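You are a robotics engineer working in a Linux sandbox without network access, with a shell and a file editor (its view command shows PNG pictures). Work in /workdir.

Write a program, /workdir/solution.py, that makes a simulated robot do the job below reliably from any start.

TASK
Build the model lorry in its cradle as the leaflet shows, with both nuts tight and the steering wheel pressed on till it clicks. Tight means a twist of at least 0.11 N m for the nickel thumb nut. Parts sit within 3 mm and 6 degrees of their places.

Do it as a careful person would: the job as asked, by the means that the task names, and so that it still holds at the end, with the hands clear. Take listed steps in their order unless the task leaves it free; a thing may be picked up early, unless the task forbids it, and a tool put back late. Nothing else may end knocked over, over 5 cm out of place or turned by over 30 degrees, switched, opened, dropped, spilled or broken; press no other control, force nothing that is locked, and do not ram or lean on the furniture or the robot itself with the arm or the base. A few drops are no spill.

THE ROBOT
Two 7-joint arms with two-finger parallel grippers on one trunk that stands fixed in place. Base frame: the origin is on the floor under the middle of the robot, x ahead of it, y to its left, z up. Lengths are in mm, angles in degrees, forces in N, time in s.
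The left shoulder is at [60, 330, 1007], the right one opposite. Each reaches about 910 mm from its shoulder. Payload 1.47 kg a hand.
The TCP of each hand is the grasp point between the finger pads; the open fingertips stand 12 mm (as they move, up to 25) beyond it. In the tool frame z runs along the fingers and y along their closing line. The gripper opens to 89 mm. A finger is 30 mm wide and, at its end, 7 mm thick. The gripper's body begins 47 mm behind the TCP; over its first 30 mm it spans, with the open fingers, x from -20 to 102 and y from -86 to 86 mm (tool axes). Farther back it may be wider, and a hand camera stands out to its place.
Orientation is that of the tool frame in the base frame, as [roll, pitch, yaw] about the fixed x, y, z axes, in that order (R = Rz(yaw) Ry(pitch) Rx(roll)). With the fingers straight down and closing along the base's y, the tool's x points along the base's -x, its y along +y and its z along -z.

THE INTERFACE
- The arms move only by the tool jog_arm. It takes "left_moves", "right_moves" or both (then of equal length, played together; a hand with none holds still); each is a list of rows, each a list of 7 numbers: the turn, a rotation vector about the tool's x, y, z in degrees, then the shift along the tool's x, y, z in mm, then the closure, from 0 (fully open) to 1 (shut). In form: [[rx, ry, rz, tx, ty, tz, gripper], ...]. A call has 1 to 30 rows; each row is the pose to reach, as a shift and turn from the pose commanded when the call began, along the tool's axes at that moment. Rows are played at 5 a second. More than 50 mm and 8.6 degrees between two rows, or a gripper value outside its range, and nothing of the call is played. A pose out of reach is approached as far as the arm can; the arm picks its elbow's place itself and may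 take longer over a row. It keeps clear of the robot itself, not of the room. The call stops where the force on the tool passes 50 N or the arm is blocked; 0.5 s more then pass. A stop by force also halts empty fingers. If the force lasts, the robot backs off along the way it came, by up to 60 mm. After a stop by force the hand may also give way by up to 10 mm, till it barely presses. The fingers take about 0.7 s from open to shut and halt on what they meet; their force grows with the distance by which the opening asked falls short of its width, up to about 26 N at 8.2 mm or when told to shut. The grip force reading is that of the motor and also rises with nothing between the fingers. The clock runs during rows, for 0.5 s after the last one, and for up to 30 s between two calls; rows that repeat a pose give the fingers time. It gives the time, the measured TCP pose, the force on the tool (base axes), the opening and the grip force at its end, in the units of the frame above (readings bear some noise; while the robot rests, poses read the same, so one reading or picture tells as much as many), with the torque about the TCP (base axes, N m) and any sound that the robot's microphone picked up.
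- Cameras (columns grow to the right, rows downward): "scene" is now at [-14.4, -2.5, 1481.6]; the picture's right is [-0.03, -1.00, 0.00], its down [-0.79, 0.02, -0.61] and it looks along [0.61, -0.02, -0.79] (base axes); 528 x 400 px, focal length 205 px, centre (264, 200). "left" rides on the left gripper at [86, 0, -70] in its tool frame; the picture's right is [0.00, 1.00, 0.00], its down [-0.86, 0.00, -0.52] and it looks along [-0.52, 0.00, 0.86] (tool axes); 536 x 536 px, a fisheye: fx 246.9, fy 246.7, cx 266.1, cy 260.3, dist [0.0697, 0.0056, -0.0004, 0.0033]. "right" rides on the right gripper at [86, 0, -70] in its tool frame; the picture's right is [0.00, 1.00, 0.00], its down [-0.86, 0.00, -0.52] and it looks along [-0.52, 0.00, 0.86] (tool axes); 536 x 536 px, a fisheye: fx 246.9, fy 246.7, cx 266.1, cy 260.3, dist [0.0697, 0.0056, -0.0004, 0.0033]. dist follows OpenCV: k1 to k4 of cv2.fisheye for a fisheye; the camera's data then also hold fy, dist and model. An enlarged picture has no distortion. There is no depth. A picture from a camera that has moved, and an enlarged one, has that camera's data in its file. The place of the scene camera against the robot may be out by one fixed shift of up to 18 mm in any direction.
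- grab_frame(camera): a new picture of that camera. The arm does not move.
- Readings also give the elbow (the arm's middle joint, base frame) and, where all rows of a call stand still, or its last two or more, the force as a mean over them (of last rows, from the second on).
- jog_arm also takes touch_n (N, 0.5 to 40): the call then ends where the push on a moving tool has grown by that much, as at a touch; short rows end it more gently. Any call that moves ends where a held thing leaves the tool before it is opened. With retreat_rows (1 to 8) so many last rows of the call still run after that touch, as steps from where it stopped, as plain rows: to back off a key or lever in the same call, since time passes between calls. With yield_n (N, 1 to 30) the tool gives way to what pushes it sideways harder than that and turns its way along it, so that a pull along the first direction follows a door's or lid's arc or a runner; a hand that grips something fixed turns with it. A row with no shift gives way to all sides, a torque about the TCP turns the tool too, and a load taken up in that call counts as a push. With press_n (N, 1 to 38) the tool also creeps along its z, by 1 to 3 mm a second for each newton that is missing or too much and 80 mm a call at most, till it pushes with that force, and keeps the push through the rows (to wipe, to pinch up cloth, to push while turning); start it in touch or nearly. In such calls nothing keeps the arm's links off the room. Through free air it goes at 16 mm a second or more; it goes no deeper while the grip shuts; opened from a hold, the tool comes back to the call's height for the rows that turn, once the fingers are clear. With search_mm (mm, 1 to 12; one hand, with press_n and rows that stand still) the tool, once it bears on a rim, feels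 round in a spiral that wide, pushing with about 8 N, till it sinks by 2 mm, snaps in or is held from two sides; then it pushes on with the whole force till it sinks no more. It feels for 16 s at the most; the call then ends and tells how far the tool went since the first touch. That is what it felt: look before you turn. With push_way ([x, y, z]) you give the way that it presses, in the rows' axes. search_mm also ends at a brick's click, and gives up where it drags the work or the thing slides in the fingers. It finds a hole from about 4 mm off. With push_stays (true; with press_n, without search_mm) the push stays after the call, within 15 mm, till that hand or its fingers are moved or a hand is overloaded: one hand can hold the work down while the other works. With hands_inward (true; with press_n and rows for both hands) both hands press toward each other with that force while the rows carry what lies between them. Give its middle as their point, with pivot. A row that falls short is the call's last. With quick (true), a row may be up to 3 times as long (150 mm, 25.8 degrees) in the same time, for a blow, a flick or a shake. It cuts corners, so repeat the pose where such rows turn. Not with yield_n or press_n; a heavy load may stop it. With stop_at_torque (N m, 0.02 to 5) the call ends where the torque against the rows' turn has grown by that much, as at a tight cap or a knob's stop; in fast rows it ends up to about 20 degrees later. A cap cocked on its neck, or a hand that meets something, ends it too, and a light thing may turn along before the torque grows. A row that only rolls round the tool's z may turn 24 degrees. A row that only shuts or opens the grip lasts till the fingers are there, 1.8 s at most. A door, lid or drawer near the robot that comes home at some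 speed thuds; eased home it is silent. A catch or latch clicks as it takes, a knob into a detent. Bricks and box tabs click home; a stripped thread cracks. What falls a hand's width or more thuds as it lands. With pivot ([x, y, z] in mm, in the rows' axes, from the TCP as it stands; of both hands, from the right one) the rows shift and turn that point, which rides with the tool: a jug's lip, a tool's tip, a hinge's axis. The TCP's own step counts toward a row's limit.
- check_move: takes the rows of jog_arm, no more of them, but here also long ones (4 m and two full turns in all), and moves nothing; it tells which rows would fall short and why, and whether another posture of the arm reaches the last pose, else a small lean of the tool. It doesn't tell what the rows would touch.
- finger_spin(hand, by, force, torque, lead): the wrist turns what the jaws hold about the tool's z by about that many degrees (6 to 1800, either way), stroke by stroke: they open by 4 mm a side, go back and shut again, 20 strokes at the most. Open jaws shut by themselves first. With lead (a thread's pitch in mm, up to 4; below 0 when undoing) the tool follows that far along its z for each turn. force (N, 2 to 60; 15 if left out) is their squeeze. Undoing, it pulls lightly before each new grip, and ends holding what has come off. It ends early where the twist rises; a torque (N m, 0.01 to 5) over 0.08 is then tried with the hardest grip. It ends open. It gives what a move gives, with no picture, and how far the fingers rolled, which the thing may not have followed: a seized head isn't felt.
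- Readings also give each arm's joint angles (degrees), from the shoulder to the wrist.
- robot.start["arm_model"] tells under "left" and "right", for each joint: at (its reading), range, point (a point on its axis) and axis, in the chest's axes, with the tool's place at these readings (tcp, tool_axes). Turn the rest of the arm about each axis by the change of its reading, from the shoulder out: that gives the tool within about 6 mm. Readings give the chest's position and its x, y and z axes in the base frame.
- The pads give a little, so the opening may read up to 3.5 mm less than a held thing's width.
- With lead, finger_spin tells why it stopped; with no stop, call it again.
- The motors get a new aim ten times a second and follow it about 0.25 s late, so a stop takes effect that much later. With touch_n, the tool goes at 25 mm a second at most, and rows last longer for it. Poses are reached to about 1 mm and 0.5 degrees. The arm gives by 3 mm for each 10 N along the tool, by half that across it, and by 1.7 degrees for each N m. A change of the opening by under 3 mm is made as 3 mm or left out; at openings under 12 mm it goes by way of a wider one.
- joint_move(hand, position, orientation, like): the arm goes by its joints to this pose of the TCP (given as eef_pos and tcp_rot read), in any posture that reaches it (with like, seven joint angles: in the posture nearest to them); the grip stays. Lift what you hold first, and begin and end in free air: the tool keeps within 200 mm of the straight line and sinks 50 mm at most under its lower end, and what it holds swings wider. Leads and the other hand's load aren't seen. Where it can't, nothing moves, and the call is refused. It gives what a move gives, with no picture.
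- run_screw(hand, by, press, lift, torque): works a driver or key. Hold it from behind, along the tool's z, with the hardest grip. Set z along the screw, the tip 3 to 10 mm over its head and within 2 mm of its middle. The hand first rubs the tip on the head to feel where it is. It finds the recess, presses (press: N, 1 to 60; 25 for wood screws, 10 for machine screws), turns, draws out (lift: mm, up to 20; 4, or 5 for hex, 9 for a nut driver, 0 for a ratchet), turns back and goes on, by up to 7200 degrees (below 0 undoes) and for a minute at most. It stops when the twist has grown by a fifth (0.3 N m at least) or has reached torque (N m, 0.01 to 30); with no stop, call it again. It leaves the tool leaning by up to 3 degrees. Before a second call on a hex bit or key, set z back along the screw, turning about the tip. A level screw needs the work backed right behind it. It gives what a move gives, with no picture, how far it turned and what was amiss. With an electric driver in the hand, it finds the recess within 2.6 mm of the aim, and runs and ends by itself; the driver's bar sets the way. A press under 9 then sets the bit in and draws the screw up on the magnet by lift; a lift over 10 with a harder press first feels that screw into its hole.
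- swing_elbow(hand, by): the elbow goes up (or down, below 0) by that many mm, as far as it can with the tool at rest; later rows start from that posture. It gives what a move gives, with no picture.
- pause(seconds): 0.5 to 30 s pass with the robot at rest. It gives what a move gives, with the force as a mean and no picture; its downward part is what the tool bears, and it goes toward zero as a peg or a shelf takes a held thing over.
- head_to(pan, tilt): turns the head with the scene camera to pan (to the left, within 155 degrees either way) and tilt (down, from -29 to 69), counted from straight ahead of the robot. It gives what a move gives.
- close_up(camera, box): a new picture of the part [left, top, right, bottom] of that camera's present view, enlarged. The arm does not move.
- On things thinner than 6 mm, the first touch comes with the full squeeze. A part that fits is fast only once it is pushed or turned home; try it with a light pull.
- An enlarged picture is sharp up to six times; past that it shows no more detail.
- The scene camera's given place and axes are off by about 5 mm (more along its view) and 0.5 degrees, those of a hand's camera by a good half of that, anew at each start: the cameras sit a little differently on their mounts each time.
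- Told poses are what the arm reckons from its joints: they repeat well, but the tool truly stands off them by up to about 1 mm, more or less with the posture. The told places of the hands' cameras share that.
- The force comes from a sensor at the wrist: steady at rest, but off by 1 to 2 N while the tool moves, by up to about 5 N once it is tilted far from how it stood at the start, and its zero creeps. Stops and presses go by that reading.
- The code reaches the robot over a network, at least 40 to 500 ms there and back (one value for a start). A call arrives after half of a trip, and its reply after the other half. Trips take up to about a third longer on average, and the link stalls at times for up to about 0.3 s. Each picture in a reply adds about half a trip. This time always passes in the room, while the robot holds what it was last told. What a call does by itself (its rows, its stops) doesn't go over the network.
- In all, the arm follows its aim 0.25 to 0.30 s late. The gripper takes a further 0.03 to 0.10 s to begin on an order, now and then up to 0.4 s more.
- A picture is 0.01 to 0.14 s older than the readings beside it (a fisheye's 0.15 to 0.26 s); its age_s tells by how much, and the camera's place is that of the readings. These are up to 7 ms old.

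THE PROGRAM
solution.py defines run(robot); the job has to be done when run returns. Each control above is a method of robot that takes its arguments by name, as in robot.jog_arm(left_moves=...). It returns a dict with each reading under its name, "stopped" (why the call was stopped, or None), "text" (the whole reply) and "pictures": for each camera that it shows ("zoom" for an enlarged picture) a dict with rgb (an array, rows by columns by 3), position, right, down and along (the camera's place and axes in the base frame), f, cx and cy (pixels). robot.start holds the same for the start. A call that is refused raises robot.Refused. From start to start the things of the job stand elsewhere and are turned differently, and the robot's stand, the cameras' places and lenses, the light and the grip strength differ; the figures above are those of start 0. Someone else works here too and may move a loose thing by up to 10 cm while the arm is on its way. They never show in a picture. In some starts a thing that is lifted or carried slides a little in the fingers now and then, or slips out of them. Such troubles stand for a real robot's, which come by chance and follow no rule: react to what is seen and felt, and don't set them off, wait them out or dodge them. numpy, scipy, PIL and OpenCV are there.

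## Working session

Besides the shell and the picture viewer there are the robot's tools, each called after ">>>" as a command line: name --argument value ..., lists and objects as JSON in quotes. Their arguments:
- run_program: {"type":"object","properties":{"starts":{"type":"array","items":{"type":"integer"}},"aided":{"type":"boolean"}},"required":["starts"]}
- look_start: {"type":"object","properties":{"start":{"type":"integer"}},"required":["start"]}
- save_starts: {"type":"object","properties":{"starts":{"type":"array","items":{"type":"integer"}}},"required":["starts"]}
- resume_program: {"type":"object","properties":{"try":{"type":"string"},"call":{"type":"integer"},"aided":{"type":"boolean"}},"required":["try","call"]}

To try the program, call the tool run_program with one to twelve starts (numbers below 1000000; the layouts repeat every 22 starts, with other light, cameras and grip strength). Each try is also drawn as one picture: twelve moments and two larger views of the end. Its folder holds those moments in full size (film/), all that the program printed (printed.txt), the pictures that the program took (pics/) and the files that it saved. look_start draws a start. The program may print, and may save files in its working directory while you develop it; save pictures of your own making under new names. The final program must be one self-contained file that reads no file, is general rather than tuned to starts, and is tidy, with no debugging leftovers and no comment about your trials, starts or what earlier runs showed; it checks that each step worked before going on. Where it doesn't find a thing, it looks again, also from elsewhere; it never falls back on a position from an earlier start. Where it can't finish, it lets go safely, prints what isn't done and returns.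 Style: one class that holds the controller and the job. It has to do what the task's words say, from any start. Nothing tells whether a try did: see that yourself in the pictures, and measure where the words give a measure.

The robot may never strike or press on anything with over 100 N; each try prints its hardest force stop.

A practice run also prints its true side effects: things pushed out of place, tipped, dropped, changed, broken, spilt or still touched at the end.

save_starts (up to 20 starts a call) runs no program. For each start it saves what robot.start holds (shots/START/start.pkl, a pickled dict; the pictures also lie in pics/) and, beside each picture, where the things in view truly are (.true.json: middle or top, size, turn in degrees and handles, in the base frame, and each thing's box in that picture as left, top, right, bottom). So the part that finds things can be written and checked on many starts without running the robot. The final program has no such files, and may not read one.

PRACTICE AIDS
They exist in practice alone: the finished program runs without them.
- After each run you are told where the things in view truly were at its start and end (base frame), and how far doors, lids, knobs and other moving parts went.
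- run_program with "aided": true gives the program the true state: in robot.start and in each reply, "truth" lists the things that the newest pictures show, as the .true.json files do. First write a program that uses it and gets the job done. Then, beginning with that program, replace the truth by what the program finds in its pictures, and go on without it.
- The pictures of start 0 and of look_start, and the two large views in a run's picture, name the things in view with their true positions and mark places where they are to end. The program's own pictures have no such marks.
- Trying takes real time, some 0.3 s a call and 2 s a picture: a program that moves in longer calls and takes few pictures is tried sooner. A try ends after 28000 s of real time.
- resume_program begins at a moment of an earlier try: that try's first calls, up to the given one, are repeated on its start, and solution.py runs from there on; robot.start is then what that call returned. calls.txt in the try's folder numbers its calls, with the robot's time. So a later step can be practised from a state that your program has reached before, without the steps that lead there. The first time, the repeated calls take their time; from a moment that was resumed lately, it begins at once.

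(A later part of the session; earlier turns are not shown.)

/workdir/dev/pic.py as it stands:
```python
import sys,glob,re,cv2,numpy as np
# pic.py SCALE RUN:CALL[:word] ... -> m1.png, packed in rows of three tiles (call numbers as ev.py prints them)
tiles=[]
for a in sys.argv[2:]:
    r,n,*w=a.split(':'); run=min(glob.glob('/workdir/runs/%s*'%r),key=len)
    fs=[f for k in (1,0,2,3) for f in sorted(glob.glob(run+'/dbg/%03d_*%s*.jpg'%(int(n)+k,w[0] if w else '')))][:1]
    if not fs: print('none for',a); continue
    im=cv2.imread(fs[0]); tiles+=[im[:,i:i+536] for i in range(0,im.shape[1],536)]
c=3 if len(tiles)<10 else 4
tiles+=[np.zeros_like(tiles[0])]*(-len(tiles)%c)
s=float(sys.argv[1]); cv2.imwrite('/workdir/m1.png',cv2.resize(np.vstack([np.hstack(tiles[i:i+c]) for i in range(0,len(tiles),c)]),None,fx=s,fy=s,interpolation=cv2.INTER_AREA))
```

```bash
cd /workdir && python3 dev/pic.py 0.7 064_start223:638 064_start223:648 064_start223:681 064_start223:752; awk '/^(65[3-9]|66[01]|73[6-9]|74[0-4]) /' runs/064_start223/log.txt | cut -c1-200 | sed 's/  */ /g'; grep -n "def steering_wheel_shape" -A16 src/2_parts.py | cut -d- -f2-;  grep -n "def chassis_shape" -A18 src/2_parts.py | cut -d- -f2-
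```

```text
654 1188/1443 jog_a r 2 [541.6, -371.0, 879.4] [172.8, -3.6, -92.0] w 50.0 F [0.2, -0.1, 0.6] [3, 14, -7, 114, -2, 60, 90] 
655 1188/1446 jog_a r 7 [531.5, -373.0, 848.3] [176.0, 5.3, -106.8] w 16.0 F [0.1, -0.2, 0.1] [0, 12, -8, 122, 10, 49, 92] 
656 1189/1448 jog_a r 2 {'touch_n': 3} [530.2, -372.2, 839.2] [176.0, 5.3, -107.3] w 16.0 F [0.2, -0.4, 0.4] [0, 13, -8, 123, 10, 48, 92] 
657 1191/1449 jog_a r 4 {'touch_n': 3} [530.8, -374.0, 833.5] [176.0, 5.3, -107.3] w 16.0 F [0.2, -0.4, 0.5] [0, 14, -8, 123, 11, 47, 92] 
658 1191/1451 jog_a r 2 [530.8, -373.9, 833.5] [176.0, 5.3, -107.3] w 0.0 F [0.2, -0.5, 0.5] [0, 14, -8, 123, 11, 47, 92] 
659 1191/1452 jog_a r 2 [530.8, -373.9, 833.5] [176.0, 5.3, -107.3] w 16.0 F [0.1, -0.4, 0.5] [0, 14, -8, 123, 11, 47, 92] 
660 1192/1454 jog_a r 2 [531.5, -372.8, 847.6] [176.0, 5.3, -107.3] w 16.0 F [0.3, 0.0, 0.4] [0, 12, -8, 123, 10, 49, 93] 
661 1192/1455 jog_a r 2 [531.6, -372.9, 878.1] [176.1, 5.3, -107.3] w 16.0 F [0.2, -0.1, 0.3] [0, 9, -8, 121, 9, 53, 94] 
737 1438/1728 jog_a r 2 [531.6, -259.9, 877.3] [-179.8, 0.2, 8.5] w 88.8 F [0.5, -0.4, 0.4] [-16, 9, 25, 123, -5, 50, 3] 
738 1439/1732 jog_a r 16 [524.3, -367.4, 852.4] [179.8, 20.3, 89.9] w 0.0 F [0.3, -0.5, 0.8] [-24, 11, 28, 126, -34, 51, -63] 
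739 1441/1736 jog_a r 16 {'touch_n': 2} [525.4, -368.3, 834.4] [180.0, 19.6, 89.9] w 0.0 F [0.1, -0.3, 1.2] [-23, 13, 27, 126, -35, 49, -62] stopped in row 14 (right hand): the force on the tool chang
740 1447/1740 jog_a r 13 {'press_n': 3, 'push_way': [0.34202014332566866, -8.326672684688674e-17, 0.9396926207859084]} [570.1, -368.9, 833.0] [-179.9, 19.6, 89.9] w 0.0 F [-2.1, -0.4, 1.0] [-21, 21, 2
741 1450/1741 jog_a r 2 [570.1, -369.1, 858.0] [180.0, 19.7, 89.9] w 0.0 F [0.3, -0.5, 0.8] [-22, 18, 26, 115, -35, 55, -64] 
742 1452/1742 jog_a r 2 [570.3, -368.3, 864.2] [180.0, 19.7, 89.9] w 0.0 F [0.3, -0.3, 0.6] [-22, 18, 26, 115, -34, 56, -65] 
743 1454/1747 jog_a r 18 [467.9, -357.3, 999.8] [-179.7, -15.3, -3.8] w 0.0 F [0.3, -0.7, 0.4] [-32, -27, 25, 139, 16, 51, -12] 
98:def steering_wheel_shape():
    solids = [turned(0, 0, (6.7, 9.43), (8.1, 9.43), (9, 8.7)), turned(0, 0, (0, 4.2), (6.7, 4.2))]
    return make_shape(solids, holes=[(circle(0, 0, 9, 7.4), UP), (circle(0, 0, 9, 2.5, 16), UP)], spacing=0.5)


def cab_shape():
    side = [box(-20, 20, 22.7, 24, 0, 32.2), box(-20, 20, 22.7, 24, 53, 58),
            *mirrored([box(15, 20, 22.7, 24, 32.2, 53)], "x")]
    end = [box(18.7, 20, -22.7, 22.7, 6, 39), box(18.7, 20, -22.7, 22.7, 53, 58),
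           *mirrored([box(18.7, 20, 18, 22.7, 39, 53)], "y")]
    holes = side_holes([(PITCH * i, 16.3) for i in (-1, 0, 1)], 24)
    return make_shape(mirrored(side, "y") + mirrored(end, "x"), holes=holes)


def roof_shape():
    lid = np.vstack([*(oblong(-22, 22, -26, 26, z, 2.1) for z in (7.85, 12.15)),
                     *(oblong(-20.2, 20.2, -24.2, 24.2, z, 0.8) for z in (6, 14))])
45:def chassis_shape():
    prong = np.array([(x, y, z) for x, z in ((2.4, 9), (2.4, 2.5), (4.2, 0), (8.8, 0), (12.8, 9)) for y in (20.7, 22)])
    solids = [*mirrored([box(-101, 101, 20.7, 22, 9, 23)], "y"), box(-101, 101, -20.7, 20.7, 21.7, 23),
              *(solid + x * AHEAD for solid in mirrored([prong], "x", "y") for x in AXLES),
              turned(38, 0, (23, 3.5), (45, 3.5)), pin(38, 0, 45, 9), *(pin(x, 0, 23, 19, 2.5) for x in STUDS),
              pin(60, 0, 23, 9), pin(80, 0, 23, 9), *mirrored([pin(19, 9, 23, 9), pin(95, 10, 23, 9)], "y")]
    holes = [(circle(PITCH * i, PITCH * j, z, 2, 12), normal) for z, normal in ((23, UP), (21.7, -UP))
             for i in range(-7, 8) for j in (-1, 0, 1) if j or i not in (-6, -2, 3, 5, 6)]
    return make_shape(solids, holes=holes + side_holes([(PITCH * i, 15.3) for i in range(-7, 8)], 22))


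def bed_shape():
    post = [box(47.7, 55, 21.7, 29, 10, 26)]
    for inset in (0, 5):
        post += [box(43.1, 47.7, 28.5 - inset, 28.8 - inset, 10, 26),
                 box(54.5 - inset, 54.8 - inset, 17.1, 21.7, 10, 26)]
    holes = [(circle(PITCH * i, PITCH * j, z, 2, 12), normal) for z, normal in ((10, UP), (8.5, -UP))
             for i in range(-3, 4) for j in (-1, 1)]
    holes += [(circle(x, 0, 10, 2.7, 12), UP) for x in (-26, 26)]
```

View /workdir/m1.png

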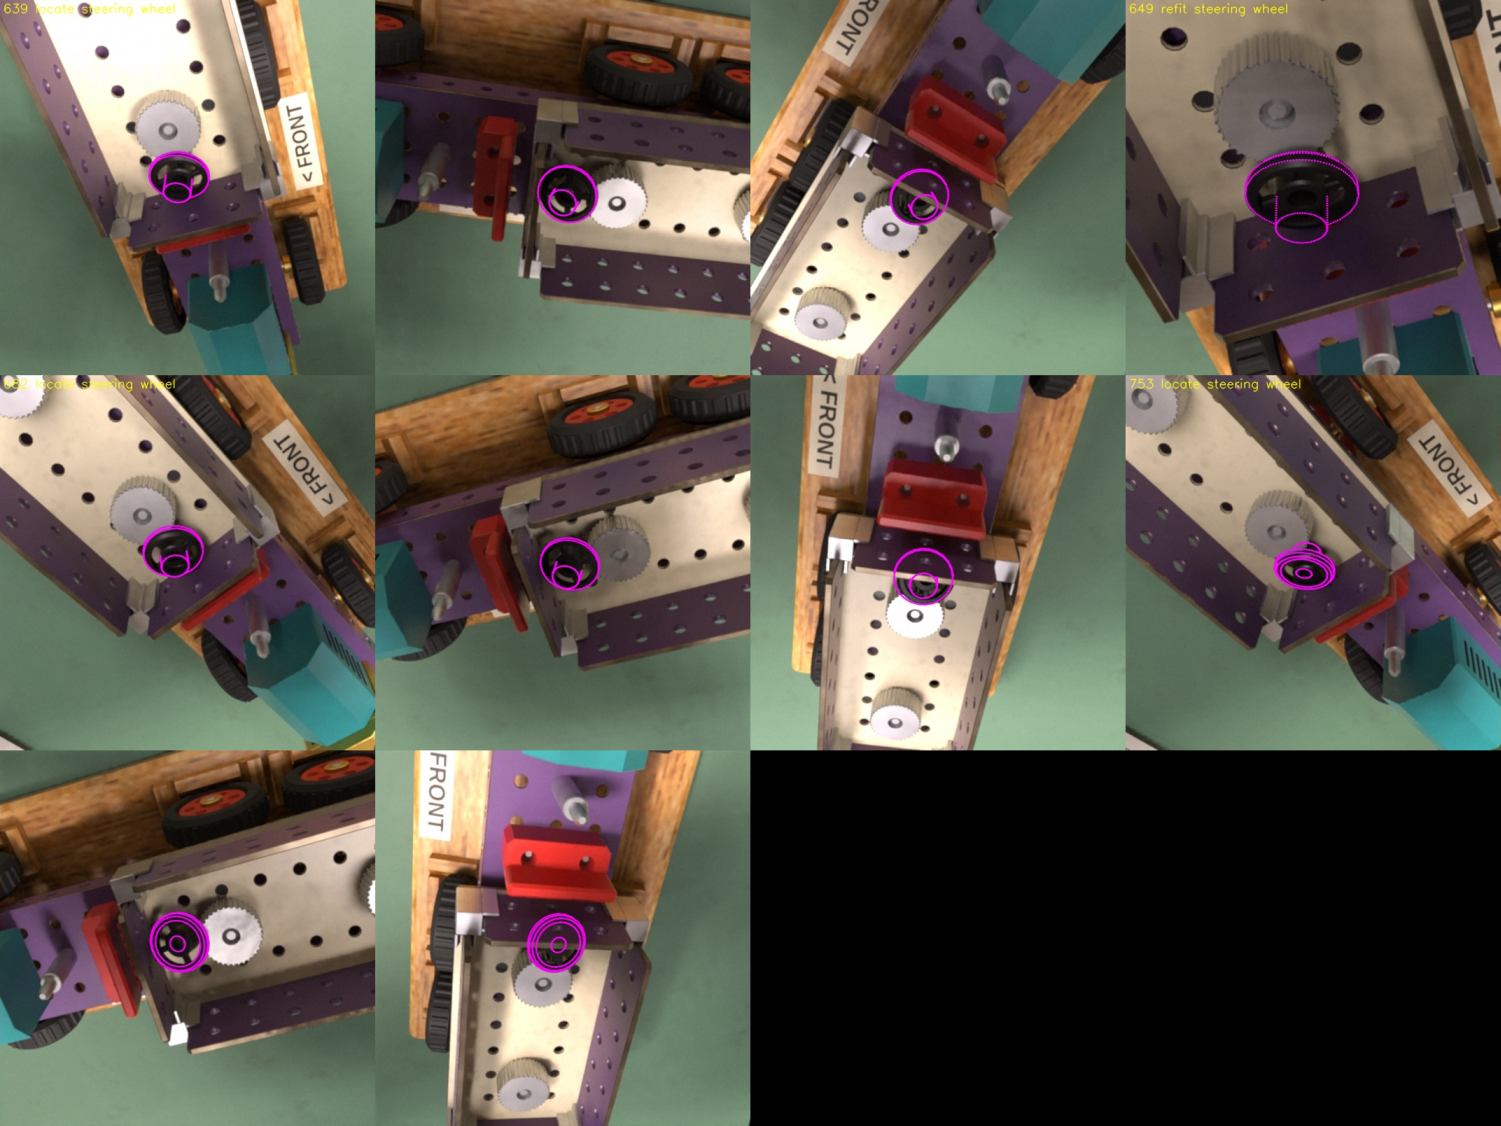

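```bash
cd /workdir && python3 dev/ev.py 064_start232 | awk '/end board slipped/{on=1} on' | grep -v "sits\|kept\|placed\|search\|locate end board 0.[012]" | cut -c1-165 | head -80
```

```text
356 SETBACK the end board slipped out of the fingers
370 locate end board 0.32 [588.11 9.53 791.92] 89.4
432 SETBACK a end board was not found
434 plan end board (right, c14.9 w41, tip, [-0, 10.79, -1.14], [42.89, 40, -0], [-43.04, 40, 0], goal 0 room 13.7) 
438 refit end board [0.63 0.63 0.63] [0.72 -1.29 0.01] 0.29
438 plan end board (right, c14.1 w41, tip, [-0, 10.79, -1.14], [43.18, 40, -0], [-43.04, 40, 0], goal 0 room 13.2) 
444 grasp [-0.22 0.16 0.5]
447 INJECT end board height 76.0 w 30.9
448 SETBACK the end board slipped out of the fingers
460 locate end board 1.01 [680.23 -41.32 795.88] 90.0
460 plan end board (right, c21.8 w41, tip, [0, -9.09, 13.79], [107.08, 40, 0], [136.96, -50, 0], goal 1 room 1.5) 
463 refit end board [0.93 0.93 0.93] [0.31 0.26 -0.03] -0.04
463 plan end board (right, c21.5 w41, tip, [0, -9.09, 13.79], [107.04, 40, 0], [136.96, -50, 0], goal 1 room 1.6) 
469 grasp [0.35 0.43 -0.36]
471 SETBACK the end board slipped out of the fingers
483 locate end board 1.02 [692.34 -40.01 796.11] 90.0
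483 plan end board (left, c22.4 w41, tip, [0, 6.64, 13.22], [91.58, -30, 0], [-43.04, 60, 0], goal 1 room 1.6) 
488 refit end board [0.86 0.85 0.85] [-0.81 1.27 -0.28] -0.26
488 plan end board (left, c21.0 w41, tip, [0, 6.64, 13.22], [91.32, -30, 0], [-43.04, 60, 0], goal 1 room 1.9) 
496 SETBACK the fingers missed the end board
507 REACH row 1'}

507 unwinding [96 -12 -64 104 -11 81 9]
508 joint_move
516 locate end board 1.01 [689.76 -42.23 796.04] 90.0
516 plan end board (left, c23.6 w41, tip, [-0, -9.09, 13.79], [100.74, -40, 0], [-43.04, 50, 0], goal 1 room 1.8) 
521 refit end board [0.89 0.89 0.89] [-0.74 1.05 -0.09] -0.44
521 plan end board (left, c22.8 w41, tip, [-0, -9.09, 13.79], [100.3, -40, 0], [-43.04, 50, 0], goal 1 room 1.8) 
527 grasp [-0.75 -0.43 -1.05]
530 SETBACK the end board slipped out of the fingers
544 locate end board 0.68 [576.23 -55.16 747.59] 89.68
544 plan end board None (+14)
544 drag right [-45 0 0] 2.8230075118011513 ([557.29, -54.49, 744.47], 330, 0)
561 locate end board 0.67 [576.2 -54.97 747.72] 89.89
561 plan end board None (+13)
561 drag right [-45 0 0] 2.806824728398611 ([557.25, -54.34, 744.56], 330, 0)
578 locate end board 0.71 [576.03 -55.23 747.23] 89.96
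578 plan end board None (+12)
578 drag right [-45 0 0] 2.801494570227374 ([557.08, -54.55, 744.13], 330, 0)
595 locate end board 0.77 [575.52 -54.96 747.62] 89.5
595 plan end board None (+14)
595 drag right [-45 0 0] 2.7522283684235287 ([556.59, -54.39, 744.39], 330, 0)
612 locate end board 0.71 [575.46 -54.93 747.32] 89.39
612 plan end board None (+13)
612 drag right [-45 0 0] 2.7529682890230323 ([556.49, -54.36, 744.27], 330, 0)
629 locate end board 0.7 [574.94 -54.95 747.27] 89.69
629 plan end board None (+12)
629 drag right [-45 0 0] 2.801587051826579 ([554.57, -55.84, 743.76], 330, 0)
646 locate end board 0.77 [574.63 -54.97 747.66] 89.47
646 plan end board None (+14)
646 drag right [-45 0 0] 2.6935231693534765 ([555.69, -54.43, 744.44], 330, 0)
663 REACH row 1'}

663 unwinding [95 -11 -61 105 -10 80 8]
664 joint_move
669 locate end board 0.61 [574.28 -54.85 746.81] 89.01
669 plan end board None (+13)
669 drag right [-45 0 0] 2.7620232806863 ([556.64, -53.2, 744.53], 330, 0)
686 locate end board 0.71 [573.65 -54.28 747.45] 89.73
686 plan end board None (+12)
686 drag right [-43.47 -11.65 0] 2.6409016156472704 ([554.65, -54.48, 744.56], 330, 0)
703 locate end board 0.78 [572.97 -54.64 747.41] 88.73
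703 plan end board None (+14)
703 drag right [-45 0 0] 2.6011698885059724 ([554.03, -54.52, 744.15], 330, 0)
720 locate end board 0.71 [572.7 -54.41 747.35] 89.33
720 plan end board None (+13)
720 drag right [-43.47 -11.65 0] 2.7577452980731545 ([562.33, -54.22, 746.17], 0, 0)
737 locate end board 0.75 [572.34 -54.68 746.87] 89.62
741 FINISHED [2 x end board, 2 x side board, 1 x seat, 1 x bonnet, 1 x radiator, 1 x steering wheel, 1 x cab, 1 x roof]
```

```bash
cd /workdir && wc -l src/*.py && cat src/5_class.py
```

```text
   376 src/1_geo.py
   207 src/2_parts.py
   411 src/3_see.py
   191 src/4_plan.py
   279 src/5_class.py
   239 src/6_survey.py
   695 src/7_job.py
  2398 total


def view_of(picture, usual_tone=None):
    T = flat(*picture["position"])
    T[:3, :3] = Rotation.from_matrix(np.array([picture[name] for name in ("right", "down", "along")]).T).as_matrix()
    return SimpleNamespace(rgb=picture["rgb"], pose=T, fx=picture["f"], fy=picture.get("fy", picture["f"]),
                           cx=picture["cx"], cy=picture["cy"], dist=picture.get("dist"), screens=[], mask=None,
                           tone=tone_of(picture["rgb"], usual_tone))


# ---------------------------------------------------------------- the controller and the job

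SURE, SEEN = 0.58, 0.47  # the least scores of a close fit: to need no further look, and to count at all
CERTAIN, LIKELY = 0.5, 0.34  # the same for a thing that may lie any way up
SLIDES = ((0.03, [(0, 0, 7, 0, 0, 0)], 0.25),  # how much better a slide must fit, how far it is sought, and its play
          (0.12, [(9, 0, 9, 0, 14, 0), (3, 0, 3, 0, 6, 0)], 2))
FIRM_TWIST, TEST_TWIST = 0.24, 0.15  # N m: the most that a nut is turned with, and what it must then resist


class Setback(Exception):
    """Something did not go as it should; the text says what."""


TROUBLES = (Setback, ValueError, IndexError, cv2.error)  # the last three come of pictures that nothing can be fitted to


class LorryBuilder:
    """Drives the two arms, keeps a list of the kit's things and works through the leaflet."""

    def __init__(self, robot):
        self.robot = robot
        self.readings = dict(robot.start)
        self.arm = robot.start["arm_model"]
        self.shoulder = {hand: np.add(robot.start["chest position"], self.arm[hand]["point"][0]) for hand in HANDS}
        self.lens = {hand: view_of(robot.start["pictures"][hand]) for hand in HANDS}
        self.offset = {hand: np.zeros(3) for hand in HANDS}  # from the told TCP to the one that the camera's data give
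        self.mount = {hand: CAMERA_MOUNT for hand in HANDS}  # where the camera's data have it on the hand
        self.mount_error = {hand: np.eye(4) for hand in HANDS}  # from there to where it really is
        self.opening = {hand: FULL_OPENING for hand in HANDS}
        self.busy_hand = None  # the one hand that is over the work; the other one is parked
        self.held = None
        self.cradle = None
        self.things = []
        self.others = np.zeros((0, 3))  # points round whatever else stands on the table
        self.free_top = np.zeros((0, 3))
        self.last_seen = None  # where a thing went missing
        self.likely_poses = []  # where it may have come to rest
        self.failed_holds = []
        self.weak_finds = []
        self.searches = 0

    # ------------------------------------------------------------ talking to the robot

    def call(self, name, **arguments):
        try:
            reply = getattr(self.robot, name)(**arguments)
        except self.robot.Refused as refusal:
            raise Setback("%s was refused (%s)" % (name, refusal))
        self.readings.update({"heard": "", **reply})
        return reply

    def tool(self, hand):
        T = flat(*self.readings[hand + "_eef_pos"] + self.offset[hand])
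        T[:3, :3] = Rotation.from_euler("xyz", self.readings[hand + "_tcp_rot"], degrees=True).as_matrix()
        return T

    def width(self, hand):
        return self.readings[hand + "_gripper_width"]

    def joints(self, hand):
        return self.readings[hand + "_joint angles"]

    def take_posture(self, hand, angles):
        """Go by the joints to where the robot's model of its arm has the tool at these angles."""
        arm = self.arm[hand]
        T = flat(*self.readings["chest position"])
        for angle, at, point, axis in zip(angles, arm["at"], np.array(arm["point"]), np.array(arm["axis"])):
            T = T @ pose(point, (angle - at) * axis) @ flat(*-point)
        turn = Rotation.from_matrix(T[:3, :3] @ np.transpose(arm["tool_axes"]))
        self.call("joint_move", hand=hand, position=moved(T, arm["tcp"]).tolist(),
                  orientation=turn.as_euler("xyz", degrees=True).tolist(), like=[float(angle) for angle in angles])
        self.mind_grip(hand)

    def play(self, hand, poses, opening=None, **options):
        """Go through the poses, in the arm's steps of 1 mm and half a degree; tells whether it got to the last."""
        if opening is not None:
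            self.opening[hand] = opening
        closure = float(np.clip(1 - self.opening[hand] / FULL_OPENING, 0, 1))
        for first in range(0, len(poses), 30):
            now = self.tool(hand)
            steps = [(np.round(2 * turn_of(T @ inverse(now))) / 2, np.round(T[:3, 3] - now[:3, 3]))
                     for T in poses[first:first + 30]]
            rows = [[*np.ravel(step @ now[:3, :3]).tolist(), closure] for step in steps]
            reply = self.call("jog_arm", **{hand + "_moves": rows}, **options)
            self.mind_grip(hand)
            if reply["stopped"] or any("out of reach" in key for key in reply):
                return False
        return True

    def mind_grip(self, hand):
        """If the held thing has left its place in the fingers, open them so that they take nothing along."""
        if self.held is None:
            return
        if self.width(hand) > max(self.held.width - 4, 0.5) and "left the tool" not in (self.readings["stopped"] or ""):
            return
        thing, self.held = self.held, None
        thing.pose = self.tool(hand) @ inverse(thing.grip)
        self.set_jaws(hand, opening_for(thing.width + 2))
        self.forget(thing)
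        raise Setback("the %s slipped out of the fingers" % thing.kind.name)

    def follow(self, hand, stations, opening=None, step=45.0, **options):
        """Go from station to station in straight lines."""
        stations = [self.tool(hand), *stations]
        poses = [T for start, end in zip(stations, stations[1:]) for T in between(start, end, step)]
        return self.play(hand, poses + poses[-1:], opening, **options)

    def set_jaws(self, hand, opening):
        self.play(hand, [self.tool(hand)] * 2, opening)

    def picture(self, hand, point=None, size=None):
        """A picture by the hand's camera: all of it, or `size` mm across round a point."""
        if point is None:
            picture = self.call("grab_frame", camera=hand)["pictures"][hand]
        else:
            lens = SimpleNamespace(**{**vars(self.lens[hand]), "pose": self.tool(hand) @ CAMERA_MOUNT})
            half = np.arctan2(size / 2, np.linalg.norm(point - lens.pose[:3, 3])) * lens.fx
            middle = np.clip(project(lens, [point])[0], half + 45, np.array(lens.rgb.shape[1::-1]) - half - 45)
            corners = [int(round(value)) for value in (*(middle - half), *(middle + half))]
            picture = self.call("close_up", camera=hand, box=corners)["pictures"]["zoom"]
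        view = view_of(picture, self.lens[hand].tone)
        self.lens[hand].tone = view.tone
        view.tool = view.pose @ inverse(self.mount[hand])
        self.offset[hand] = view.tool[:3, 3] - self.readings[hand + "_eef_pos"]
        view.pose = view.pose @ self.mount_error[hand]
        view.screens = [(hand_screen(self.width(hand)), view.tool)]
        return view

    # ------------------------------------------------------------ moving about

    @property
    def level(self):
        return self.cradle.pose[2, 3]

    def bearing(self, hand, point):
        return heading(point - self.shoulder[hand])

    def things_but(self, *without):
        return [thing for thing in self.things if not any(thing is other for other in without)]

    def cloud(self, *without):
        """Points on all known things but these."""
        return np.vstack([moved(thing.pose, thing.kind.shape.cloud) for thing in self.things_but(*without)])

    def surroundings(self, thing):
        """Points on all that stands on the table but this thing."""
        return np.vstack([self.cloud(thing), self.others])

    def within_reach(self, hand, tool):
        """The pose, drawn towards or pushed away from the shoulder as far as the arm needs."""
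        outward = direction(self.bearing(hand, tool[:3, 3]))
        while stretch_of(self.shoulder[hand], tool) > 642 and (tool[:3, 3] - self.shoulder[hand]) @ outward > 300:
            tool = flat(*-3 * outward) @ tool
        while (tool[:3, 3] - 247 * tool[:3, 2] - self.shoulder[hand]) @ outward < 212:
            tool = flat(*3 * outward) @ tool
        return tool

    def sweep(self, hand, start, end):
        """Poses from start to end that keep the wrist away from the end of its roll, and bent while it turns."""
        first, last = angles_of(start), angles_of(end)
        roll = self.bearing(hand, start[:3, 3]) - SENSE[hand] * self.joints(hand)[6]
        first[0] = roll + wrap(first[0] - roll)
        last[0] = self.bearing(hand, end[:3, 3]) + wrap(last[0] - self.bearing(hand, end[:3, 3]))
        count = int(max(gap_between(start, end)[0] / 42, np.linalg.norm(last - first) / 7.5)) + 2
        yaws, leans, sides = np.linspace(first, last, count).T
        most = np.maximum(*(abs(lean) - 2 * abs(yaws - yaw) for yaw, lean, _ in (first, last))).clip(25)
        return list(map(tool_pose, np.linspace(start[:3, 3], end[:3, 3], count), yaws, leans.clip(-most, most), sides))

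    def bulk(self, hand, opening):
        """The boxes of the hand and of what it holds."""
        if self.held is None:
            return hand_boxes(*sorted((self.width(hand), opening)))
        corners = moved(inverse(self.held.grip), self.held.kind.shape.corners)
        (x0, y0, z0), (x1, y1, z1) = corners.min(0), corners.max(0)
        return np.vstack([hand_boxes(self.width(hand), self.width(hand)), (x0, x1, 0, max(-y0, y1), z0, z1)])

    def away(self, hand, tool):
        """The way to get clear of tall things: up, and for a hand that is far out, back."""
        outward = (tool[:3, 3] - self.shoulder[hand]) * (1, 1, 0)
        far = np.clip((np.linalg.norm(outward) - 350) / 200, 0, 1)
        return (1 - 0.6 * far) * UP - far * outward / np.linalg.norm(outward)

    def raised_clear(self, hand, tool, opening=None):
        """The pose, raised and drawn back till the hand and its load are clear of all things."""
        boxes = self.bulk(hand, self.opening[hand] if opening is None else opening)
        cloud = self.cloud(self.held)
        for _ in range(100):
            reached = self.within_reach(hand, tool)
            if clearance(reached, boxes, cloud) < 13 or lowest_of(reached, boxes) < self.level + 5:
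                tool = flat(z=4) @ tool
            elif clearance(reached, boxes, self.others) < 8:
                tool = flat(*6 * self.away(hand, tool)) @ tool
            else:
                break
        return reached

    def travel(self, hand, goal, opening=None):
        """Bring the hand to a pose, starting again from a plain posture if a joint runs out of way."""
        if self.busy_hand not in (None, hand):
            self.park(self.busy_hand)
        self.busy_hand = hand
        if self.flipped(hand):
            self.unwind(hand)
        arrived = self.cross(hand, goal, opening)
        if not self.readings["stopped"] and (not arrived or self.flipped(hand) or abs(self.joints(hand)[0]) > 160):
            self.unwind(hand)
            arrived = self.cross(hand, goal, opening)
        if not arrived:
            raise Setback("the %s arm was stopped on its way" % hand)

    def raised_over(self, hand, way, boxes):
        """The poses of a way, raised over the things. With a load, they rise only as they near what is high."""
        cloud = thinned(self.cloud(self.held), np.full(3, 1e4))
        needs, numbers = np.full(len(way), min(way[0][2, 3], way[-1][2, 3])), np.arange(len(way))
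        ramps = (0 if self.held is None else 20) * (abs(numbers - numbers[:, None]) - 1).clip(0)
        while True:
            heights = (needs - ramps).max(axis=1)
            raised = [self.within_reach(hand, flat(z=max(height - T[2, 3], 0)) @ T) for height, T in zip(heights, way)]
            low = [clearance(T, boxes, cloud) < 12 or lowest_of(T, boxes) < self.level + 12 for T in raised]
            if not any(low):
                return raised
            needs[low] = heights[low] + 6

    def cross(self, hand, goal, opening=None):
        """Go up, over the things and round whatever is tall, and down to the goal; tells whether it got there."""
        boxes = self.bulk(hand, self.opening[hand] if opening is None else opening)
        way = self.sweep(hand, self.tool(hand), goal)
        raised = self.raised_over(hand, way, boxes)
        pulls, aways = np.zeros(len(raised)), [self.away(hand, T) for T in raised]
        for i in range(1, len(raised) - 1):
            while clearance(flat(*pulls[i] * aways[i]) @ raised[i], boxes, self.others) < 15 and pulls[i] < 250:
                pulls[i] += 10
        pulls[1:-1] = np.maximum(pulls[1:-1], np.maximum(pulls[2:], pulls[:-2]) - 15)
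        stations = [self.within_reach(hand, flat(*pull * away) @ T) for pull, away, T in zip(pulls, aways, raised)]
        straight_up = [flat(z=min(raised[0][2, 3] - way[0][2, 3], 45)) @ way[0]]
        straight_down = [flat(z=min(raised[-1][2, 3] - goal[2, 3], 45)) @ goal]
        return self.follow(hand, straight_up) and self.follow(hand, stations + straight_down + [goal], opening)

    def park(self, hand):
        bearing = 20 if hand == "left" else -60
        place = self.shoulder[hand] + 300 * direction(bearing)
        self.travel(hand, tool_pose((*place[:2], self.level + 360), bearing))
        self.busy_hand = None

    def winding(self, hand):
        """How far the shoulder joint is from facing the hand."""
        return self.joints(hand)[0] - SENSE[hand] * self.bearing(hand, self.tool(hand)[:3, 3])

    def flipped(self, hand):
        """Whether the wrist has gone over backwards, where it has little way."""
        return abs(self.joints(hand)[4]) > 90 and self.joints(hand)[5] < -30

    def unwind(self, hand):
        """Get clear of the table and take a plain posture, with the upper arm upright and all else facing the hand."""
        facing = np.clip(SENSE[hand] * self.bearing(hand, self.tool(hand)[:3, 3]), -60, 45)
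        bearing, own_side = SENSE[hand] * facing, -SENSE[hand] * LEFT
        home = tool_pose((*(self.shoulder[hand] + 455 * direction(bearing))[:2], self.level + 330), bearing)
        for escape in (self.away(hand, self.tool(hand)), own_side + UP, AHEAD + UP / 2, own_side + AHEAD, UP, UP):
            if self.flipped(hand):
                tool = flat(z=40) @ self.tool(hand)
                self.follow(hand, [tool, self.within_reach(hand, flat(z=max(self.level + 260 - tool[2, 3], 0)) @ tool)])
                for twist, roll in (self.joints(hand)[4::2], (0, 0)):
                    self.take_posture(hand, (facing, -38, 0, 145, twist, 0, roll))
            if self.cross(hand, self.raised_clear(hand, home)) and not self.flipped(hand):
                self.call("swing_elbow", hand=hand, by=400)
                LOG('unwinding', np.round(self.joints(hand)))
                return self.take_posture(hand, (facing, -5, 0, 106, 0, 79, 0))
            self.follow(hand, [flat(*25 * escape) @ self.tool(hand)], touch_n=4)
        raise Setback("the %s arm is stuck" % hand)
```

```bash
cd /workdir && cat src/6_survey.py
```

```text
    # ------------------------------------------------------------ getting to know the place

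    def nearest_hand(self, point):
        return min(HANDS, key=lambda hand: np.linalg.norm(point - self.shoulder[hand]))

    def find_cradle(self):
        """Find roughly where the cradle is: in the first pictures, else with each hand looking from its own side."""
        views, fits = list(self.lens.values()), []
        height = min(self.tool(hand)[2, 3] for hand in HANDS)
        for inward in (0, 5, 22):
            if inward:
                for hand in HANDS:
                    bearing = SENSE[hand] * inward
                    place = self.shoulder[hand] + 350 * direction(bearing)
                    vantage = tool_pose((*place[:2], height + 70), bearing, 25)
                    if not self.follow(hand, self.sweep(hand, self.tool(hand), vantage)):
                        raise Setback("the %s arm was stopped on its way" % hand)
                views = [self.picture(hand) for hand in HANDS]
            fits.append(fit_cradle([spot_cradle(views, height)], views))
            LOG('cradle', fits[-1][0][:3, 3], yaw_of(fits[-1][0]), fits[-1][1])
            if fits[-1][1] > 0.3:
                break
        T, score = best_fit(fits)
        if score < 0.15:
            raise Setback("the cradle was not found")
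        self.cradle = make_thing(CRADLE, T)
        self.things = [self.cradle]

    def overlook(self, hand, point, height=350):
        """Put the hand's camera high over a point of the table."""
        bearing = self.bearing(hand, point)
        place = np.r_[point[:2], self.level + height] - 65 * direction(bearing)
        self.travel(hand, self.within_reach(hand, tool_pose(place, bearing, 15)))

    def tiles(self):
        """Points of the table from above which the whole work place is seen."""
        frame = self.cradle.pose @ flat(yaw=180 * (self.cradle.pose[:2, 1] @ self.cradle.pose[:2, 3] > 0))
        places = ((245, 70), (245, -210), (-15, -150), (-15, 80), (-275, -130), (-275, 100))
        return moved(frame, [(x, y, 10) for x, y in places])

    def survey(self):
        """Look over the table, calibrate both cameras and list what there is."""
        if self.cradle is None:
            self.find_cradle()
        for hand in HANDS:
            self.follow(hand, [flat(z=max(self.level + 360 - self.tool(hand)[2, 3], 0)) @ self.tool(hand)])
            self.park(hand)
        self.mount_error = {hand: np.eye(4) for hand in HANDS}
        first = self.nearest_hand(self.cradle.pose[:3, 3])
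        order = sorted(HANDS, key=lambda hand: hand == first)
        views = []
        for hand in order:
            for point in self.tiles():
                if self.nearest_hand(point) == hand:
                    self.overlook(hand, point)
                    views += [(hand, self.picture(hand)), (hand, self.picture(hand, point, 400))]
        pictures = [view for _, view in views]
        enlarged = pictures[1::2]
        self.cradle.pose, _ = fit_cradle([self.cradle.pose, spot_cradle(enlarged, self.level + 300)], enlarged)
        LOG('cradle again', self.cradle.pose[:3, 3], yaw_of(self.cradle.pose), _)
        self.others, _ = lay_of_the_table(pictures, self.things, self.cradle.pose[:3, 3])
        for hand in reversed(order):
            try:
                self.calibrate(hand)
            except Setback:
                if hand == first:
                    raise
                self.recover()
        for hand, view in views:
            view.pose = view.pose @ self.mount_error[hand]
        self.take_stock(enlarged)
        self.others, self.free_top = lay_of_the_table(pictures, self.things, self.cradle.pose[:3, 3])
        KEEP('survey', (views, self.cradle.pose))

    def calibrate(self, hand):
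        """Find how the hand's camera really sits, from the cradle seen from four sides and one touch on it."""
        middle = moved(self.cradle.pose, (0, 0, 10))
        bearing, corners, fits, offsets = self.bearing(hand, middle), box(-108, 108, -52, 52, 0, 10), [], []
        for roll, height, back in ((-125, 110, 60), (-40, 160, -20), (40, 110, 70), (125, 160, 0)):
            yaw = bearing + roll
            self.travel(hand, self.raised_clear(hand, tool_pose(middle + height * UP - back * direction(yaw), yaw)))
            view = self.picture(hand, middle, 260)
            offsets.append(self.offset[hand] @ view.tool[:3, :3])
            T, _ = search(CRADLE.shape, self.cradle.pose, [view], (12, 12, 10, 0, 0, 2), pitch=1.5)
            for grain in (0.5, 0.25, 0.15):
                T, score = refine(CRADLE.shape, T, [view], (3, 3, 3, 1, 1, 1), grain=grain)
            SHOW('cal', view, [(CRADLE.shape, T)], score)
            if score > 0.25:
                fits.append((view.pose, moved(inverse(view.pose) @ T, corners)))
        shift = np.mean(offsets, axis=0)  # the part of the offset that turns with the hand belongs to the mount
        self.mount[hand] = flat(*shift) @ self.mount[hand]
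        self.offset[hand] = self.offset[hand] - view.tool[:3, :3] @ shift
        LOG('mount shift', hand, shift.round(2))
        if len(fits) < 3:
            raise Setback("the %s camera does not show the cradle well enough" % hand)
        level, above = self.level, tool_pose(middle + 42 * UP, bearing + 90)
        if stretch_of(self.shoulder[hand], above) < 640:
            self.travel(hand, flat(z=60) @ above, 0)
            near = self.follow(hand, [above], touch_n=3)
            if not near or self.follow(hand, [flat(z=-35) @ above], step=1.5, touch_n=2):
                raise Setback("the cradle is not at the height where it was seen")
            level = self.tool(hand)[2, 3] - tip_of(0) - 10
            self.follow(hand, [flat(z=60) @ above], FULL_OPENING)

        def misfit(x):
            error, cradle = pose(x[:3], x[3:6]), flat(x[6], x[7], level, x[8])
            return np.r_[np.ravel([moved(camera @ error, seen) - moved(cradle, corners) for camera, seen in fits]),
                         x[:6] / (20, 20, 20, 3, 3, 3)]

        guess = np.r_[np.zeros(6), middle[:2], yaw_of(self.cradle.pose)]
        x = least_squares(misfit, guess, loss="cauchy", f_scale=0.7).x
        LOG('cal', hand, x.round(2), level, 'rms', misfit(x)[:-6].reshape(-1, 3).std(0).round(2))
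        self.mount_error[hand] = pose(x[:3], x[3:6])
        if hand == self.nearest_hand(middle):
            self.cradle.pose = flat(x[6], x[7], level, x[8])

    def of_kind(self, *kinds):
        return [thing for thing in self.things if thing.kind in kinds]

    def missing(self, kind):
        return kind.count - len(self.of_kind(kind))

    def unlisted(self, found):
        """Of sightings, the clear ones where nothing is listed, the best first."""
        for thing in sorted(found, key=lambda thing: -thing.score):
            wanted = thing.score > 0.38 and self.missing(thing.kind)
            if wanted and all(overlap(thing, other) < 0.3 for other in self.things):
                yield thing

    def take_stock(self, views):
        """List the loose things that the views show."""
        for thing in self.unlisted(thing for view in views for thing in sightings(view, LOOSE, self.level)):
            self.things.append(thing)
            LOG('found', thing.kind.name, thing.pose[:3, 3], round(yaw_of(thing.pose), 1), round(thing.score, 2))
            if thing.kind is HOLDER:
                self.list_boards(thing, views)

    def list_boards(self, holder, views):
        """Find which way round the holder stands, and which of its slots are full."""
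        def fitted(kind, T):
            scores = [refine(kind.shape, T, [view], (1.5, 1.5, 1.5, 0, 0, 1), grain=0.4)[1] for view in views]
            return make_thing(kind, T, np.mean(scores))

        def likeliest(kind, way):
            slots = [fitted(kind, way @ flat(0, y, 4)) for other, y in BOARDS_IN_HOLDER if other is kind]
            return sorted(slots, key=lambda board: -board.score)[:self.missing(kind)]

        views = [weighed(view, SIDE_BOARD, self.things) for view in views if shows(view, holder.pose[:3, 3], 60)]
        ways = [likeliest(END_BOARD, way) + likeliest(SIDE_BOARD, way) for way in holder.pose @ HOLDER.alike]
        LOG('holder ways', [np.round([b.score for b in boards], 2) for boards in ways])
        boards = max(ways, key=lambda boards: sum(board.score for board in boards))
        self.things += [board for board in boards if board.score > 0.2 or not self.searches]

    def in_holder(self, thing):
        loose_board = thing.kind in BOARDS and thing.seat is None
        return loose_board and any(overlap(thing, holder) > 0.9 for holder in self.of_kind(HOLDER))

    def forget(self, *things):
        """Strike things that are not where they were thought to be off the list."""
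        self.last_seen = moved(things[0].pose, things[0].kind.middle)
        self.things = self.things_but(*things)

    def look_round(self, point, size):
        """Pictures of a place from three sides."""
        hand = self.nearest_hand(point)
        bearing, distance = self.bearing(hand, point), np.linalg.norm((point - self.shoulder[hand])[:2])
        lean = pose(point, np.interp(distance, (150, 300, 660, 820), (25, 0, 0, -35)) * direction(bearing + 90))
        rolls = np.array([-115, 0, 115]) * (1 if wrap(yaw_of(self.tool(hand)) - bearing) < 0 else -1)
        views = []
        for roll in rolls + 12 * (self.searches % 3 - 1):
            tool = lean @ tool_pose(max(75, 0.8 * size - 70) * UP, bearing + roll)
            self.travel(hand, self.raised_clear(hand, tool, FULL_OPENING), FULL_OPENING)
            views.append(self.picture(hand, point, size))
        return views

    def find_near(self, kind, place, guesses):
        """Look from three sides for a thing that lies near a place, any way up; gives the best fit and the views."""
        for _ in range(2):
            views = [weighed(view, kind, self.things) for view in self.look_round(place, kind.size + 90)]
            KEEP('locate', (kind, views, self.things, place, (self.level, guesses)))
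            thing = locate(kind, views, self.screens(flat(*place)), place, self.level, guesses)
            SHOW('locate ' + kind.name, views, [(kind.shape, thing.pose)], thing.score, moved(thing.pose, kind.middle), tilt_of(thing.pose[:3, 2]))
            looked_at, place = place, moved(thing.pose, kind.middle)
            if not LIKELY / 2 < thing.score < CERTAIN or np.linalg.norm(place - looked_at) < 30:
                break
        return thing, views

    def leads(self, kind):
        """Gives places where a missing thing may be, each with the poses in which it seems to stand there.

        First come those round where it was last seen, then the clear ones all over the table, then the rest.
        """
        lost = self.last_seen is not None
        start = np.r_[self.last_seen[:2], self.level] if lost else self.cradle.pose[:3, 3]
        shift, faint = 30 * direction(137 * self.searches), []
        for point in [start, *sorted(self.tiles() + shift, key=lambda tile: np.linalg.norm(tile - start))]:
            hand = self.nearest_hand(point)
            self.overlook(hand, point, 260 if point is start else 320)
            view = weighed(self.picture(hand, point, 380), kind, self.things)
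            upright = [] if kind in BOARDS else sightings(view, [kind], self.level)
            standing = [thing.pose for thing in self.unlisted(upright)][:2]
            places = [moved(T, kind.middle) for T in standing]
            blots = leads_in(view, kind, self.free_top, self.others if lost else self.others[:0])
            SHOW('search ' + kind.name, view, [(kind.shape, T) for T in standing], places + blots)
            if point is start and lost:
                places += [*blots, start + 20 * UP]
            else:
                faint += enumerate(blots)
            yield from ((place, standing) for place in places)
        yield from ((place, []) for _, place in sorted(faint, key=lambda ranked: ranked[0]))

    def look_for(self, kind):
        """Search for a missing thing and list it. A weak fit ends the search only near where the thing was lost."""
        self.searches += 1
        finds, tried = [], []
        for place, standing in self.leads(kind):
            if any(np.linalg.norm(place - other) < 25 for other in tried):
                continue
            thing, views = self.find_near(kind, place, self.likely_poses + standing)
            tried.append(place)
            finds.append((thing, views))
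            new = all(gap_between(thing.pose, T)[0] > 25 for T in self.weak_finds)
            near = self.last_seen is not None and radius_of(moved(thing.pose, kind.middle) - self.last_seen) < 70
            if thing.score > (LIKELY if new and near else CERTAIN):
                break
        thing, views = max(finds, key=lambda find: find[0].score, default=(None, None))
        self.last_seen = None
        if thing is None or thing.score < LIKELY:
            raise Setback("a %s was not found" % kind.name)
        if thing.score < CERTAIN:
            self.weak_finds.append(thing.pose)
        self.things.append(thing)
        thing.untouched = False
        distance = cKDTree(moved(thing.pose, kind.shape.cloud)[:, :2]).query(self.others[:, :2])[0]
        self.others = self.others[distance > 20]
        if kind is HOLDER:
            self.list_boards(thing, views)
        return thing
```

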